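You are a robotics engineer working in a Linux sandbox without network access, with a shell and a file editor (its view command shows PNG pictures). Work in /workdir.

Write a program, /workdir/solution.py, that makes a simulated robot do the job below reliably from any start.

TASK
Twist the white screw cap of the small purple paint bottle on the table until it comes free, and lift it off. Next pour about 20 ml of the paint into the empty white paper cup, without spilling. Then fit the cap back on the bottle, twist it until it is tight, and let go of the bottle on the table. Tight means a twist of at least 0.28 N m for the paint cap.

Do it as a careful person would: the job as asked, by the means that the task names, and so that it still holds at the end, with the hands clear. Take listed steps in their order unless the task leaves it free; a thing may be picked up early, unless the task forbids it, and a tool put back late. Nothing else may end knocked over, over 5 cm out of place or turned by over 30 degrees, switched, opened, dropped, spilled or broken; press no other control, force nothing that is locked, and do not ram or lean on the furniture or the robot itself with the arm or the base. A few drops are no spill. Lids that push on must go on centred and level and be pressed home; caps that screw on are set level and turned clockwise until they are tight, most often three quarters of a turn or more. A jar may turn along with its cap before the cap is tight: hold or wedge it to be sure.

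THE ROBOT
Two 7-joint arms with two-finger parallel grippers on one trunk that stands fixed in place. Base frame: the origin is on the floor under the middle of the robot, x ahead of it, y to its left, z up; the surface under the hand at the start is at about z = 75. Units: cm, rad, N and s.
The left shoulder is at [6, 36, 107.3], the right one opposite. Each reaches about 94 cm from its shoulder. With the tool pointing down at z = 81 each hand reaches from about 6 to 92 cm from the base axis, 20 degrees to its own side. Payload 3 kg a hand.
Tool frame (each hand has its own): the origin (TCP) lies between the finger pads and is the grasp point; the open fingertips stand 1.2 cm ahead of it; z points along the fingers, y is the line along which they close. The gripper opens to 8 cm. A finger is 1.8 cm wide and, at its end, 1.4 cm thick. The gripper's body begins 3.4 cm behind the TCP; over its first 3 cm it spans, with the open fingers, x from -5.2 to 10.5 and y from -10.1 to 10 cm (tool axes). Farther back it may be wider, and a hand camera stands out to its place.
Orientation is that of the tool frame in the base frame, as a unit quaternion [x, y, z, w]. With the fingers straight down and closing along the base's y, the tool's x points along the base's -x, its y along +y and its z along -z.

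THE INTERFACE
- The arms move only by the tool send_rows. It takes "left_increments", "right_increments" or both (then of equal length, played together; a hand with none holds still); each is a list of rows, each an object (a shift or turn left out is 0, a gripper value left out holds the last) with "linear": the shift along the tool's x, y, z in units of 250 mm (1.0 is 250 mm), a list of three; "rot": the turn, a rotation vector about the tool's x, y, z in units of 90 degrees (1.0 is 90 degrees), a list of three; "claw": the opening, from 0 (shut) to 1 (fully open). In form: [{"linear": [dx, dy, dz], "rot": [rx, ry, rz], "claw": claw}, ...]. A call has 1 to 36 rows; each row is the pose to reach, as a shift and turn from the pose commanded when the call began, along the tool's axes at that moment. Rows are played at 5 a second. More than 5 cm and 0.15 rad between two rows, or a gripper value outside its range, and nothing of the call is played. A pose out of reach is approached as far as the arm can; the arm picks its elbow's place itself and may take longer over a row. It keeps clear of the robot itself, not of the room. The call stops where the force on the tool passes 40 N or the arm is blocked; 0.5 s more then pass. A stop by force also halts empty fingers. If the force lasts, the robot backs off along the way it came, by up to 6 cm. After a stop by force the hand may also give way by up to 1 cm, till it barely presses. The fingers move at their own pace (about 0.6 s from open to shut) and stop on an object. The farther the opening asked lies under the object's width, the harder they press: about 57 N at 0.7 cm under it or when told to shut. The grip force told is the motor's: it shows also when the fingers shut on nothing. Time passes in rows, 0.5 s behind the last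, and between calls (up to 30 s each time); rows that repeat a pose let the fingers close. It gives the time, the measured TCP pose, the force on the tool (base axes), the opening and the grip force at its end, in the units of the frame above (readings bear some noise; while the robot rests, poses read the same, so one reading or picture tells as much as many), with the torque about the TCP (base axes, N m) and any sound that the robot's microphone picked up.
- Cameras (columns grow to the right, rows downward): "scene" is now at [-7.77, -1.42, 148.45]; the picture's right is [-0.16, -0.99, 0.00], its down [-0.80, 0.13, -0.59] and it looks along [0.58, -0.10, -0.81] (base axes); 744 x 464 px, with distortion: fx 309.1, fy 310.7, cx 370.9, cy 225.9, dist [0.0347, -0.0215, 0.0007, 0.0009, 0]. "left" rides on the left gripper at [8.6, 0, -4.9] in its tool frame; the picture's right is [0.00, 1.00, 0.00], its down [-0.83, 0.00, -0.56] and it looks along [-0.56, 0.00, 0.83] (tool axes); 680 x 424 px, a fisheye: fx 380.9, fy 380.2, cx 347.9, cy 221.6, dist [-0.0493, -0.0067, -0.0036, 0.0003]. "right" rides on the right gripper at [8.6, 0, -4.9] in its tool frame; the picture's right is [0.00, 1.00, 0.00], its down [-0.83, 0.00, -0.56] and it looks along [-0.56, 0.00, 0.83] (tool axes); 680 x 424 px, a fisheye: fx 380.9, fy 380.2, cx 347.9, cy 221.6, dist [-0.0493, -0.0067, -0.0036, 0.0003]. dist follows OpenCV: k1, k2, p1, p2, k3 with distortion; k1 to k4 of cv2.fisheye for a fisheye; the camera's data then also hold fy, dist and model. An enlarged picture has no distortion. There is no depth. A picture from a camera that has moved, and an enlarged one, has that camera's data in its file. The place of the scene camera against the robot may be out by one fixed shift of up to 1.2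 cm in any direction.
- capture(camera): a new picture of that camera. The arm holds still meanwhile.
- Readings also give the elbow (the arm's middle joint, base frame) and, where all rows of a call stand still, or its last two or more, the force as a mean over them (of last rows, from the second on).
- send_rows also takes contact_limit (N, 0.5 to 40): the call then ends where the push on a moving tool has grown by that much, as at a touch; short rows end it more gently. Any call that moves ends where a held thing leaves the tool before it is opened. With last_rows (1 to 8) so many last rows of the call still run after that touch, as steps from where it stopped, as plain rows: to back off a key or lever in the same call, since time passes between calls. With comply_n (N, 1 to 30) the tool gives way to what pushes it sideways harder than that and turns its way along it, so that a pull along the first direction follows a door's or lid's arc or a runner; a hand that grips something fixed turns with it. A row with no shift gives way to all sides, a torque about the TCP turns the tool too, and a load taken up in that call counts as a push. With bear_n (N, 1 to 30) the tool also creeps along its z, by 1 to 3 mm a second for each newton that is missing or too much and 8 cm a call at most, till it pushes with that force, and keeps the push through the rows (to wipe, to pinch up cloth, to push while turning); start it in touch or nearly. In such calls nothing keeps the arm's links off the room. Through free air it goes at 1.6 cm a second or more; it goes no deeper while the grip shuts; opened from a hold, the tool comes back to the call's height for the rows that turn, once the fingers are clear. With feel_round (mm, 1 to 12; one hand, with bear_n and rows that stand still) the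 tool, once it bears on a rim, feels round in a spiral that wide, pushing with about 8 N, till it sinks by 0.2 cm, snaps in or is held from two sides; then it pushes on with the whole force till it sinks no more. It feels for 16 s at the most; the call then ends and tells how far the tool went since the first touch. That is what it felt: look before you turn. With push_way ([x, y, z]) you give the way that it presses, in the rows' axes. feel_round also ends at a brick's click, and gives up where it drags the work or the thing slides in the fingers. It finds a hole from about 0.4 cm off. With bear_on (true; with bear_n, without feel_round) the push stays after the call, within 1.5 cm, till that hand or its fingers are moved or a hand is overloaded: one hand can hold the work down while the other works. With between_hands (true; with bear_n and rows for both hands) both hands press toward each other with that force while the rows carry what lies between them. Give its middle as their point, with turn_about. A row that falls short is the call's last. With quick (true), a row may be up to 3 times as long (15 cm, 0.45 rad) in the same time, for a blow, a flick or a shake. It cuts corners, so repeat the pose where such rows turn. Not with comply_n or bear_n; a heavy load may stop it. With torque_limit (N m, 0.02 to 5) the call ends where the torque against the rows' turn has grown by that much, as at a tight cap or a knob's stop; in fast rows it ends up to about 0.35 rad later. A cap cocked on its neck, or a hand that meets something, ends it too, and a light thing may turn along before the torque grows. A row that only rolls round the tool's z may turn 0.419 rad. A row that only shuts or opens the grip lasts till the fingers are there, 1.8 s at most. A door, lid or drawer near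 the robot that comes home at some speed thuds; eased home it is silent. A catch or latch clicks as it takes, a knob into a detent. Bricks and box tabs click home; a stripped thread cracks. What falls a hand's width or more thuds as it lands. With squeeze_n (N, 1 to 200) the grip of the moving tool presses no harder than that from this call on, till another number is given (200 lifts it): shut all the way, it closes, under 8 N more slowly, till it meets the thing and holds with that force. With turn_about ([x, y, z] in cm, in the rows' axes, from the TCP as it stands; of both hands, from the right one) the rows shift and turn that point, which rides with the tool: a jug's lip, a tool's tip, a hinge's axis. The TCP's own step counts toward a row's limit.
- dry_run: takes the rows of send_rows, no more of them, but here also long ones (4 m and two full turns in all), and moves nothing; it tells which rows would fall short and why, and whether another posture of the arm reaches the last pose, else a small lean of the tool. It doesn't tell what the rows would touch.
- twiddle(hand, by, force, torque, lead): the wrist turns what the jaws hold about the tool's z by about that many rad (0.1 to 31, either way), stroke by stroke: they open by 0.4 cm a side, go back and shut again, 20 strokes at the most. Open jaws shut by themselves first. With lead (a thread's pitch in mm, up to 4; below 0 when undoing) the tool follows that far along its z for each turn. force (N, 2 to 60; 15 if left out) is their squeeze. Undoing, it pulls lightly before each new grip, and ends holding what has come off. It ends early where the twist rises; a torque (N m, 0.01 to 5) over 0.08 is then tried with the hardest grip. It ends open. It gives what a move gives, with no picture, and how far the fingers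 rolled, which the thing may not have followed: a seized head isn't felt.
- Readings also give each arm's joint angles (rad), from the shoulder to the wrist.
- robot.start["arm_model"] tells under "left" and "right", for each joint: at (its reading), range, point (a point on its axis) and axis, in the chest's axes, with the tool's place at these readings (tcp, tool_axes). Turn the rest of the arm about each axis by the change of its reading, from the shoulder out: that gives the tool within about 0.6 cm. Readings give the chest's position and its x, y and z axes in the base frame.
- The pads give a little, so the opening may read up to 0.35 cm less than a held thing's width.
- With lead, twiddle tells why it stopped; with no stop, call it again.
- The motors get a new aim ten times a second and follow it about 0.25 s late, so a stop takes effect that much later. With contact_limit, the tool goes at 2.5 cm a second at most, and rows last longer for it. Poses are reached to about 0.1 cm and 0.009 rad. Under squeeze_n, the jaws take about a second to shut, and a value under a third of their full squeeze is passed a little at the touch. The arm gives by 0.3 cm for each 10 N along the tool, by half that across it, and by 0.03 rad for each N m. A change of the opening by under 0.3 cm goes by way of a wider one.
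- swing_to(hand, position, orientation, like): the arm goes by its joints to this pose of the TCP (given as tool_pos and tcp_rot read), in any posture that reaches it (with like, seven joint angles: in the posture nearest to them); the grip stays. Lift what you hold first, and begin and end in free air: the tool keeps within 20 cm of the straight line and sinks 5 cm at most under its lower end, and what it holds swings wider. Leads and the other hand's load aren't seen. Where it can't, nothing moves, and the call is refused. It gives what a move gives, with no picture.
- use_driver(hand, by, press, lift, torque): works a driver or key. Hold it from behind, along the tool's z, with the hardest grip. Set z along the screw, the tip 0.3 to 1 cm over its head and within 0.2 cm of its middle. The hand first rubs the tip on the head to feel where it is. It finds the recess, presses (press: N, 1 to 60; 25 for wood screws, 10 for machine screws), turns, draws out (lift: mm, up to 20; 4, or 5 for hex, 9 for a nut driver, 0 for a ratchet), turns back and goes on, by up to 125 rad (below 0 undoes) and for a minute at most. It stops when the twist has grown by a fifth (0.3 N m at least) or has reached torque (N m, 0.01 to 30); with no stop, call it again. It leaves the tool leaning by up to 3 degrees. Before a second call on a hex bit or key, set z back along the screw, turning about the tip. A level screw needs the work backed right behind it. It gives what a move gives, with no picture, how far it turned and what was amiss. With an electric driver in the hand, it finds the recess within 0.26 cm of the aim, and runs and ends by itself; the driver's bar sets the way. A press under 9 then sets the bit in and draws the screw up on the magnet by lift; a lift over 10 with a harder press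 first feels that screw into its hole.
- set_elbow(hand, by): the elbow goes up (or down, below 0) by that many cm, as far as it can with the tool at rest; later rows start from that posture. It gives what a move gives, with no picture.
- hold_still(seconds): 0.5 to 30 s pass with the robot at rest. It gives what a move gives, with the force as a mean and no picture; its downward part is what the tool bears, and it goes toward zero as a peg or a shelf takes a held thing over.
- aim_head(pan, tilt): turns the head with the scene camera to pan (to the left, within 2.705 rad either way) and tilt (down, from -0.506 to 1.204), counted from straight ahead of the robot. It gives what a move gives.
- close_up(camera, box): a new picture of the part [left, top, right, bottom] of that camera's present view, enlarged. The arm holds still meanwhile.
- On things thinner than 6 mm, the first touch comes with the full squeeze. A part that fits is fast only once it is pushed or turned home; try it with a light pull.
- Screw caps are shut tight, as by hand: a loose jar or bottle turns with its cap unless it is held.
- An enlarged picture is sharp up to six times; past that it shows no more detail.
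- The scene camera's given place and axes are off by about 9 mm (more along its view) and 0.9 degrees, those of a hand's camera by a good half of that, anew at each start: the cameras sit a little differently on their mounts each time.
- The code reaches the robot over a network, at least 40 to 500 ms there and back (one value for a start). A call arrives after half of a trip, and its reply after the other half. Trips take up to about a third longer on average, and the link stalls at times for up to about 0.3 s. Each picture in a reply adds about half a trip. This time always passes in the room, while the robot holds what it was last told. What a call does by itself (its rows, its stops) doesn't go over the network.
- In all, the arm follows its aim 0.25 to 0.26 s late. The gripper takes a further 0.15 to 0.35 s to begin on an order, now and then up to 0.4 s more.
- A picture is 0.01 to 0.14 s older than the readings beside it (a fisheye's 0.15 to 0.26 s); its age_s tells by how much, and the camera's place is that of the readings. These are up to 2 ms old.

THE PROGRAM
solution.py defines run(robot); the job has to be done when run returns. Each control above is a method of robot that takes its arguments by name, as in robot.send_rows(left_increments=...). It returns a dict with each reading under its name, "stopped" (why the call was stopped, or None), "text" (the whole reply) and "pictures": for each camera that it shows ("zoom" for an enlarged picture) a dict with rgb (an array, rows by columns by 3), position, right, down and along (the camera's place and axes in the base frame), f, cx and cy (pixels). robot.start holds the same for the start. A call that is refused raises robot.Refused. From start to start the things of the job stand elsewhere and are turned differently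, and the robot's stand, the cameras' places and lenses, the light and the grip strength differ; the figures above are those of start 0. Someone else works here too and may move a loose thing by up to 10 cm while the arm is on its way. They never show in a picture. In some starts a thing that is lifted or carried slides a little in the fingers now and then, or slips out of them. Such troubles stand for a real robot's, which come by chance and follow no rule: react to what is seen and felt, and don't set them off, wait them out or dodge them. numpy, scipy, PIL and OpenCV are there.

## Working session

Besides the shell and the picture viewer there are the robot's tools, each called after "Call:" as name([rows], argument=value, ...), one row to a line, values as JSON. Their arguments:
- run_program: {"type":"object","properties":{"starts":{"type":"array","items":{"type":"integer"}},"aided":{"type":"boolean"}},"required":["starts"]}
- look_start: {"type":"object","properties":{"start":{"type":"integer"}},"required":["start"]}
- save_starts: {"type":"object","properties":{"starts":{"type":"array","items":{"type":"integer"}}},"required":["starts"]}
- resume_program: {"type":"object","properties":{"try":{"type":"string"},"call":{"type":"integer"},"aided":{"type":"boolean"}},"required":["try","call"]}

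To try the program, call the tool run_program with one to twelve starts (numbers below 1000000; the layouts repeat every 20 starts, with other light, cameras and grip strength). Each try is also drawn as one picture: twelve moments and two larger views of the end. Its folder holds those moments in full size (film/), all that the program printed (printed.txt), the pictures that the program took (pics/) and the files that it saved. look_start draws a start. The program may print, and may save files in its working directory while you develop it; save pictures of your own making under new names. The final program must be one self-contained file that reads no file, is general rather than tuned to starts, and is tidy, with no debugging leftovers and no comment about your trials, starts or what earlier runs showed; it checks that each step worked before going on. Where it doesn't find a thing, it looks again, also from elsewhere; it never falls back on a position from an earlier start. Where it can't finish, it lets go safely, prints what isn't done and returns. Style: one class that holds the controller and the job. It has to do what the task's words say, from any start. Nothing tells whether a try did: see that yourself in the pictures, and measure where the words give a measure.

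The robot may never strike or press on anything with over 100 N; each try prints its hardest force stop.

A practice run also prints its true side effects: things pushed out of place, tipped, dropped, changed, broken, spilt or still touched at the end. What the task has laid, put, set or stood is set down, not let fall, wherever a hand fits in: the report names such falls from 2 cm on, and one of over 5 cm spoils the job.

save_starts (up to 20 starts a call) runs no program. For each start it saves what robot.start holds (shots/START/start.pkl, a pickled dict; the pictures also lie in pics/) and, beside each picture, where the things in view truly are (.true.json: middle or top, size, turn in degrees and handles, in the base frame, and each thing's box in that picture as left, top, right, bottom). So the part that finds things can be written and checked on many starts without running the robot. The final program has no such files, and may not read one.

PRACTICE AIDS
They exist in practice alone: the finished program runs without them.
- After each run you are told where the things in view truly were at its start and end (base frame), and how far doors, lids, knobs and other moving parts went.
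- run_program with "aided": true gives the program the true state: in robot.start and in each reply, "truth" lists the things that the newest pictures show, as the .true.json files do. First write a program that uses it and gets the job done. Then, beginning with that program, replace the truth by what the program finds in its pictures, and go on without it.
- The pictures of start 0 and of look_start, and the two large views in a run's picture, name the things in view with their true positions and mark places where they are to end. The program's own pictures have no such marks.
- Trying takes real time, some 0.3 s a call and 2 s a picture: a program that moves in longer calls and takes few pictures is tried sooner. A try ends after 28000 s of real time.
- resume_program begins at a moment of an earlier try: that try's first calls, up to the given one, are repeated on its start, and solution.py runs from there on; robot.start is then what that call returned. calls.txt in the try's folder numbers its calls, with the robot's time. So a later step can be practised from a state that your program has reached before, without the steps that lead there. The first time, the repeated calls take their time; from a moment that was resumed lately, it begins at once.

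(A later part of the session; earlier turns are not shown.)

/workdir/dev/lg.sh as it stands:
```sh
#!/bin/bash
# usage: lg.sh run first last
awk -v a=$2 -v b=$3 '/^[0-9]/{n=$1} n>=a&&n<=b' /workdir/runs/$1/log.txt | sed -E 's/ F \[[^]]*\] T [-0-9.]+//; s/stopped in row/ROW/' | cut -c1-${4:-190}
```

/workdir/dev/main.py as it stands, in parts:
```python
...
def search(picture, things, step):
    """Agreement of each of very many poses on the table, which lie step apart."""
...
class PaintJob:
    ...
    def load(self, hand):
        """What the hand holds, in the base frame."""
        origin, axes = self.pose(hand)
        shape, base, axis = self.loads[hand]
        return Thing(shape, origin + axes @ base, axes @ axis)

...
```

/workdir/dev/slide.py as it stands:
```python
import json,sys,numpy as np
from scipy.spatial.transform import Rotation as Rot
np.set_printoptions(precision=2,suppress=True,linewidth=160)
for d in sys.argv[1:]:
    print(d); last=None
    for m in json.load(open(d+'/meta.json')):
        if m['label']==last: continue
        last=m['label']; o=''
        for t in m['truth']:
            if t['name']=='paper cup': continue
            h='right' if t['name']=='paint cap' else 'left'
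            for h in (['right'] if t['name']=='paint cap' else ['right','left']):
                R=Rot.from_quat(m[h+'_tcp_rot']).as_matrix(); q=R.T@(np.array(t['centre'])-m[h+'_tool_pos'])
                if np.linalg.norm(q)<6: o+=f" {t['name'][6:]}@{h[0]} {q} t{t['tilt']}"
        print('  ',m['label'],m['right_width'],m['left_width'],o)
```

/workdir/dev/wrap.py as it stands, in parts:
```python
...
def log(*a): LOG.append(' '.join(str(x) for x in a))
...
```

View /workdir/dev/v.png

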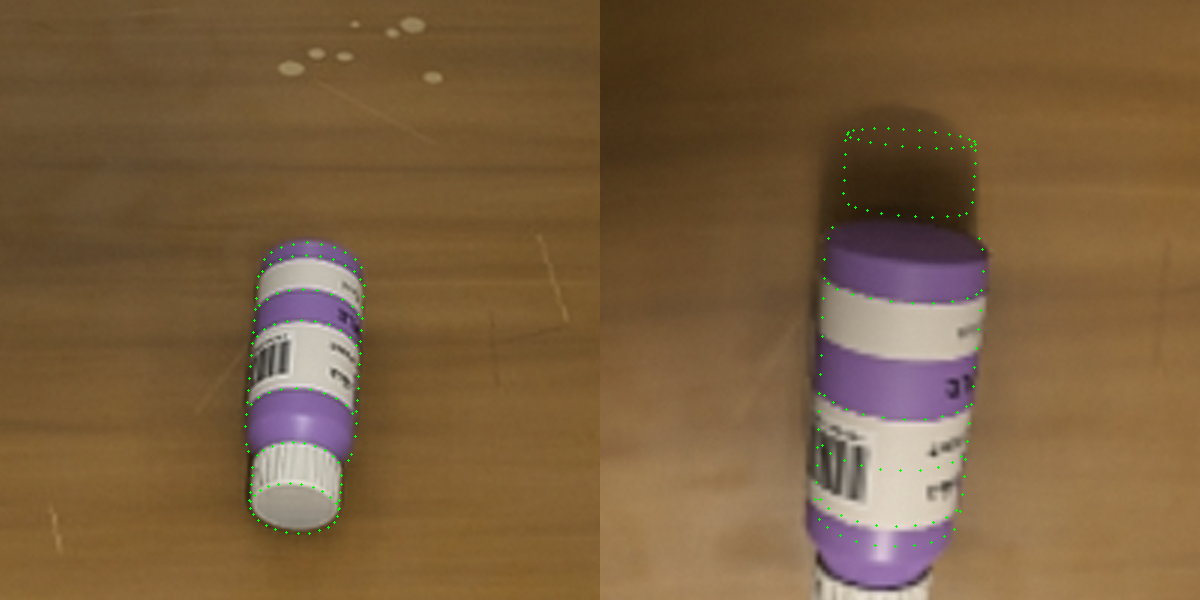

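```bash
cd /workdir; cat > dev/stat.py <<'E'
import sys,re,json,glob,numpy as np
for d in sorted(sum([glob.glob('/workdir/runs/'+a) for a in sys.argv[1:]],[])):
    L=open(d+'/log.txt').read().splitlines(); M=json.load(open(d+'/meta.json'))
    o=d.split('/')[-1]+' '
    b=[t['centre'][:2] for m in M if m['label'] in('sightings','survey_bottle','pick_up') for t in m['truth'] if t['name']=='paint bottle' and t['centre'][2]<80]
    u=[x for i,x in enumerate(b) if i==0 or np.hypot(*np.subtract(x,b[i-1]))>0.3]
    if len(u)>1: o+=f'MOVED {u} '
    for l in L:
        m=re.match(r'\s+FIT (\S+) \S+ (\S+) .* d \[[^]]*\] (-?[\d.]+)(?: \[[^]]*\])?\s*(?:ERR \[([^]]*)\])?',l)
        if m and not m[1].startswith(('find','best','<')):
            e=' e%.2f'%np.linalg.norm(np.array(m[4].split(),float)) if m[4] else ''
            o+=f'{m[1][:5]}.{m[2][:3]} {m[3]}{e}|'
    o+=' GAP '+' '.join(l.split()[1] for l in L if 'GAP' in l)
    o+='\n     VOL '+' '.join(l.split()[1] for l in L if 'VOL' in l)+' tilt '+str(max([0]+[float(l.split()[5]) for l in L if 'VOL' in l]))+' floor '+' '.join([l.split()[3] for l in L if 'VOL' in l][:1])
    o+=' T '+' '.join(re.search(r' T (\S+)',l)[1] for l in L if 'screw_on/roll' in l or 'tighten/roll' in l)
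    print(o)
E
python dev/stat.py '011_*'; python dev/slide.py runs/011_start20 runs/011_start31 | cut -c1-150
```

```text
011_start20 MOVED [[57.4, 15.2], [54.7, 11.1]] surve.bot 0.81 e0.05|pick_.bot 0.79 e0.08|surve.bot 0.8 e0.09|pick_.bot 0.78 e0.09|check.bot 0.75 e0.06|fetch.cap 0.83 e0.08|pick_.cap 0.73 e0.10|fetch.cap 0.84 e0.11|pick_.cap 0.73 e0.11|meet_.bot 0.61 e0.07|check.cap 0.56 e0.08| GAP 0.29 0.29
     VOL 0.0 0.0 4.3 8.7 10.6 10.9 13.2 15.9 17.6 18.9 19.6 22.0 tilt 89.7 floor 0.36 T 0.03 -0.22 0.14 0.37 0.4 0.42
011_start21 surve.bot 0.78 e0.07|pick_.bot 0.88 e0.08|check.bot 0.77 e0.05|fetch.cap 0.86 e0.12|pick_.cap 0.8 e0.11|meet_.bot 0.62 e0.08|check.cap 0.52 e0.10| GAP 0.43 0.43
     VOL 0.0 0.0 0.0 9.3 12.5 15.5 17.9 18.6 19.9 22.0 tilt 88.8 floor 0.32 T -0.02 -0.16 0.17 0.34 0.39 0.44 0.44
011_start23 surve.bot 0.8 e0.07|pick_.bot 0.84 e0.06|check.bot 0.74 e0.08|fetch.cap 0.84 e0.08|pick_.cap 0.76 e0.09|meet_.bot 0.68 e0.06|check.cap 0.56 e0.05| GAP 1.12 0.28
     VOL 0.0 0.0 7.7 9.7 12.6 15.6 17.9 18.6 20.0 22.1 tilt 87.2 floor 0.38 T 0.03 -0.2 0.21 0.33 0.36 0.43 0.46
011_start24 surve.bot 0.82 e0.06|pick_.bot 0.78 e0.08|check.bot 0.72 e0.11|fetch.cap 0.81 e0.18|pick_.cap 0.75 e0.19|meet_.bot 0.6 e0.11|check.cap 0.51 e0.10| GAP 0.37 0.37
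     VOL 0.0 0.0 5.8 9.6 12.2 13.2 15.9 17.9 18.9 19.9 22.0 tilt 87.8 floor 0.34 T 0.01 -0.22 0.1 0.36 0.39 0.4 0.47
011_start25 surve.bot 0.8 e0.09|pick_.bot 0.88 e0.09|check.bot 0.73 e0.06|fetch.cap 0.78 e0.14|pick_.cap 0.75 e0.11|meet_.bot 0.6 e0.06|check.cap 0.47 e0.05| GAP 0.33 0.33
     VOL 0.0 0.0 6.5 9.6 11.3 13.5 15.5 17.9 18.9 20.6 22.4 tilt 88.0 floor 0.34 T -0.03 -0.19 0.2 0.28 0.35 0.39 0.42
011_start26 MOVED [[57.1, -19.5], [45.6, -9.4]] surve.bot 0.8 e0.08|pick_.bot 0.92 e0.09| GAP 
     VOL  tilt 0 floor  T 
011_start28 surve.bot 0.81 e0.06|pick_.bot 0.91 e0.08|check.bot 0.78 e0.03|fetch.cap 0.85 e0.10|pick_.cap 0.78 e0.08|meet_.bot 0.62 e0.13|check.cap 0.58 e0.07| GAP 0.39 0.39
     VOL 0.0 0.0 7.7 9.6 12.6 15.2 16.5 17.9 18.9 20.3 22.4 tilt 87.2 floor 0.34 T 0.02 -0.2 0.08 0.34 0.38 0.43
011_start29 surve.bot 0.77 e0.06|pick_.bot 0.82 e0.05|check.bot 0.75 e0.04|fetch.cap 0.84 e0.10|pick_.cap 0.74 e0.08|meet_.bot 0.65 e0.10|check.cap 0.56 e0.07| GAP 0.35 0.35
     VOL 0.0 0.0 0.0 7.7 11.9 15.2 17.6 17.9 19.6 20.6 tilt 89.0 floor 0.36 T 0.0 -0.19 0.18 0.34 0.39 0.38 0.48
011_start30 surve.bot 0.82 e0.08|pick_.bot 0.8 e0.06|check.bot 0.8 e0.07|fetch.cap 0.87 e0.14|pick_.cap 0.78 e0.13|meet_.bot 0.65 e0.07|check.cap 0.56 e0.08| GAP 0.46 0.46
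     VOL 0.0 0.0 0.0 8.3 15.5 18.2 19.9 tilt 88.1 floor 0.28 T 0.03 -0.19 0.18 0.37 0.39 0.3 0.2 0.35 0.43
011_start31 surve.bot 0.81 e0.07|pick_.bot 0.85 e0.09|check.bot 0.78 e0.12|fetch.cap 0.85 e0.09|pick_.cap 0.77 e0.10|meet_.bot 0.64 e0.04|check.cap 0.57 e0.09| GAP 0.35 0.35
     VOL 0.0 0.0 3.7 8.0 11.9 13.2 15.9 17.5 18.2 19.2 20.3 tilt 88.6 floor 0.32 T 0.0 -0.22 0.22 0.34 0.35 0.41
011_start32 surve.bot 0.77 e0.05|pick_.bot 0.79 e0.05|check.bot 0.73 e0.08|fetch.cap 0.8 e0.13|pick_.cap 0.74 e0.11|meet_.bot 0.62 e0.07|check.cap 0.47 e0.06| GAP 0.26 0.26
     VOL 0.0 0.0 1.8 9.6 12.2 14.5 16.8 18.5 20.2 tilt 87.6 floor 0.3 T 0.04 -0.23 0.17 0.36 0.44 0.42 0.47
011_start34 surve.bot 0.82 e0.06|pick_.bot 0.86 e0.05|check.bot 0.56 e0.26|fetch.cap 0.81 e0.11|pick_.cap 0.76 e0.12|meet_.bot 0.62 e0.09|check.cap 0.46 e0.09| GAP 0.24 0.24
     VOL 0.0 0.0 0.9 8.3 12.2 13.8 15.5 17.5 19.5 20.6 tilt 88.1 floor 0.28 T 0.01 -0.16 0.2 0.35 0.37 0.47
runs/011_start20
   sightings 7.99 8.01 
   survey_bottle 7.99 8.01 
   pick_up 7.99 8.01  bottle@r [-0.05 -0.02  4.8 ] t0 cap@r [-0.06 -0.02  0.8 ] t0
   sightings 0.0 8.01 
   survey_bottle 7.99 8.01 
   pick_up 7.99 8.01  bottle@r [-0.09  0.05  4.89] t0 cap@r [-0.11  0.04  0.89] t0
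   check_top_grip 2.6 8.01  bottle@r [ 0.   -0.01  4.58] t0 cap@r [ 0.   -0.    0.58] t0
   watch_cup 8.01 3.12  bottle@l [-0.5  -0.02  0.05] t0
   pour 8.01 3.12  bottle@l [ 0.19 -0.    0.09] t59
   measure_paint 8.01 3.12  bottle@l [ 0.19 -0.    0.09] t59
   fetch_cap 8.01 3.08  bottle@l [0.56 0.03 0.07] t1
   pick_up 8.01 3.08  bottle@l [0.56 0.03 0.08] t1 cap@r [0.04 0.02 0.98] t0
   fetch_cap 8.0 3.08  bottle@l [ 0.7  -0.03  0.09] t1
   pick_up 8.0 3.08  bottle@l [ 0.7  -0.03  0.09] t1 cap@r [ 0.08 -0.03  1.02] t0
   meet_at_station 2.54 3.08  bottle@l [0.72 0.04 0.02] t1 cap@r [ 0.06 -0.01  0.65] t1
   check_top_grip 2.54 3.08  bottle@l [0.72 0.05 0.03] t1 cap@r [ 0.07 -0.02  0.61] t1
   stand_bottle 7.99 7.99 
runs/011_start31
   sightings 7.98 8.0 
   survey_bottle 7.98 8.0 
   pick_up 7.98 8.0  bottle@r [ 0.04 -0.12  4.92] t0 cap@r [ 0.03 -0.12  0.92] t0
   check_top_grip 2.61 8.0  bottle@r [ 0.06 -0.06  4.61] t0 cap@r [ 0.08 -0.05  0.61] t0
   watch_cup 8.0 3.12  bottle@l [-0.34 -0.03 -0.05] t0
   pour 8.0 3.13  bottle@l [-0.27  0.02 -0.05] t60
   measure_paint 8.0 3.13  bottle@l [-0.27  0.02 -0.05] t60
   fetch_cap 8.0 3.14  bottle@l [-0.28  0.   -0.04] t1
   pick_up 8.0 3.14  bottle@l [-0.28  0.   -0.03] t1 cap@r [-0.24  0.2   0.95] t0
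   meet_at_station 2.61 3.14  bottle@l [-0.28  0.05 -0.13] t0 cap@r [-0.07 -0.    0.6 ] t1
   check_top_grip 2.6 3.14  bottle@l [-0.27  0.05 -0.05] t0 cap@r [-0.08 -0.01  0.68] t1
   stand_bottle 7.99 8.01 
```

```bash
cd /workdir; dev/lg.sh 011_start34 25 37 200; python dev/slide.py runs/011_start34 | sed -n 4,7p; python - <<'E'
import json,glob,numpy as np
o=[]
for s in range(20):
    for f in glob.glob(f'/workdir/shots/{s}/**/*.true.json',recursive=True):
        T=json.load(open(f)); T=T if isinstance(T,list) else T.get('things',T)
        b=[t for t in T if t['name']=='paint bottle']
        if b: c=b[0]['centre']; o.append((s,round(np.hypot(c[0]-6,c[1]+36)),round(np.hypot(c[0]-6,c[1]-36)))); break
print(o)
E
```

```text
25 41.7 fetch_bottle/pick_up/grip r [58.73, -4.67, 83.96] q [ 0.7  0.5 -0.2  2.   0.2  0.6  1.6] w 2.59 7.98 
26 43.3 pick_up/shift/move r [58.8, -4.7, 86.01] q [ 0.7  0.5 -0.2  2.   0.2  0.7  1.6] w 2.59 7.98 
27 46.0 open_bottle/hold_bottle/move r [47.03, 0.08, 93.55] q [ 0.9  0.2 -0.2  2.2  0.   0.7  1.8] w 2.48 7.98 
28 48.2 hold_bottle/draw_holder_back/move l [46.98, 27.9, 99.51] q [-0.   0.2 -0.3  2.5  1.3  1.8 -2.7] w 2.48 7.98 
29 50.7 open_bottle/hold_bottle/move l [47.19, 8.26, 88.44] q [ 0.2  0.5 -0.1  2.4  1.8  1.5 -2.9] w 2.48 7.98 
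30 50.7 PIC check_top_grip [('bottle', [47.3, 0.1, 87.8], 3), ('cup', [84.1, 0.1, 78.8], 0), ('cap', [47.1, 0.0, 91.8], 3)]
   FIT check_top_grip paint bottle [47.03 -0.01 83.35] [0.01 0.   1.  ] d [ 0.04 -0.01 -1.24] 0.56  ERR [-0.24 -0.1  -0.05]
31 52.7 open_bottle/hold_bottle/move l [46.98, -0.07, 87.3] q [ 0.3  0.5  0.   2.3  1.9  1.4 -2.9] w 2.48 7.98 
32 53.9 open_bottle/hold_bottle/move l [47.11, 0.01, 87.41] q [ 0.3  0.5  0.   2.3  1.9  1.4 -2.9] w 2.48 7.98 
33 55.5 open_bottle/hold_bottle/grip l [47.12, 0.01, 87.4] q [ 0.3  0.5  0.   2.3  1.9  1.4 -2.9] w 2.48 3.24 
34 56.4 unscrew/grip_top/release r [47.02, 0.08, 93.55] q [ 0.9  0.2 -0.2  2.2  0.   0.7  1.8] w 3.99 3.24 
35 57.8 grip_top/over_bottle/move r [47.1, 0.06, 92.41] q [ 0.9  0.2 -0.2  2.2  0.1  0.7  1.8] w 3.99 3.24 
36 59.1 unscrew/grip_top/grip r [47.08, 0.04, 92.41] q [ 0.9  0.2 -0.2  2.2  0.   0.7  1.8] w 2.58 3.24 
37 66.9 open_bottle/unscrew/roll r [47.05, 0.08, 92.64] q [ 0.6  0.2  0.2  2.2 -0.1  0.7 -1.7] w 2.58 3.24 
   pick_up 8.01 7.98  bottle@r [-0.07  0.03  4.87] t0 cap@r [-0.06  0.06  0.87] t0
   check_top_grip 2.48 7.98  bottle@r [-0.11  0.26  5.75] t3 cap@r [-0.1   0.03  1.75] t3
   watch_cup 8.0 3.23  bottle@l [-0.49  0.04 -0.15] t0
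   pour 8.0 3.23  bottle@l [-0.48  0.07 -0.19] t60
[(0, 73, 55), (1, 67, 67), (2, 72, 67), (3, 54, 61), (4, 67, 58), (5, 56, 76), (6, 54, 75), (7, 58, 69), (8, 54, 71), (9, 61, 63), (10, 70, 55), (11, 62, 61), (12, 72, 65), (13, 66, 66), (14, 61, 67), (15, 60, 66), (16, 60, 83), (17, 74, 52), (18, 73, 56), (19, 69, 52)]
```

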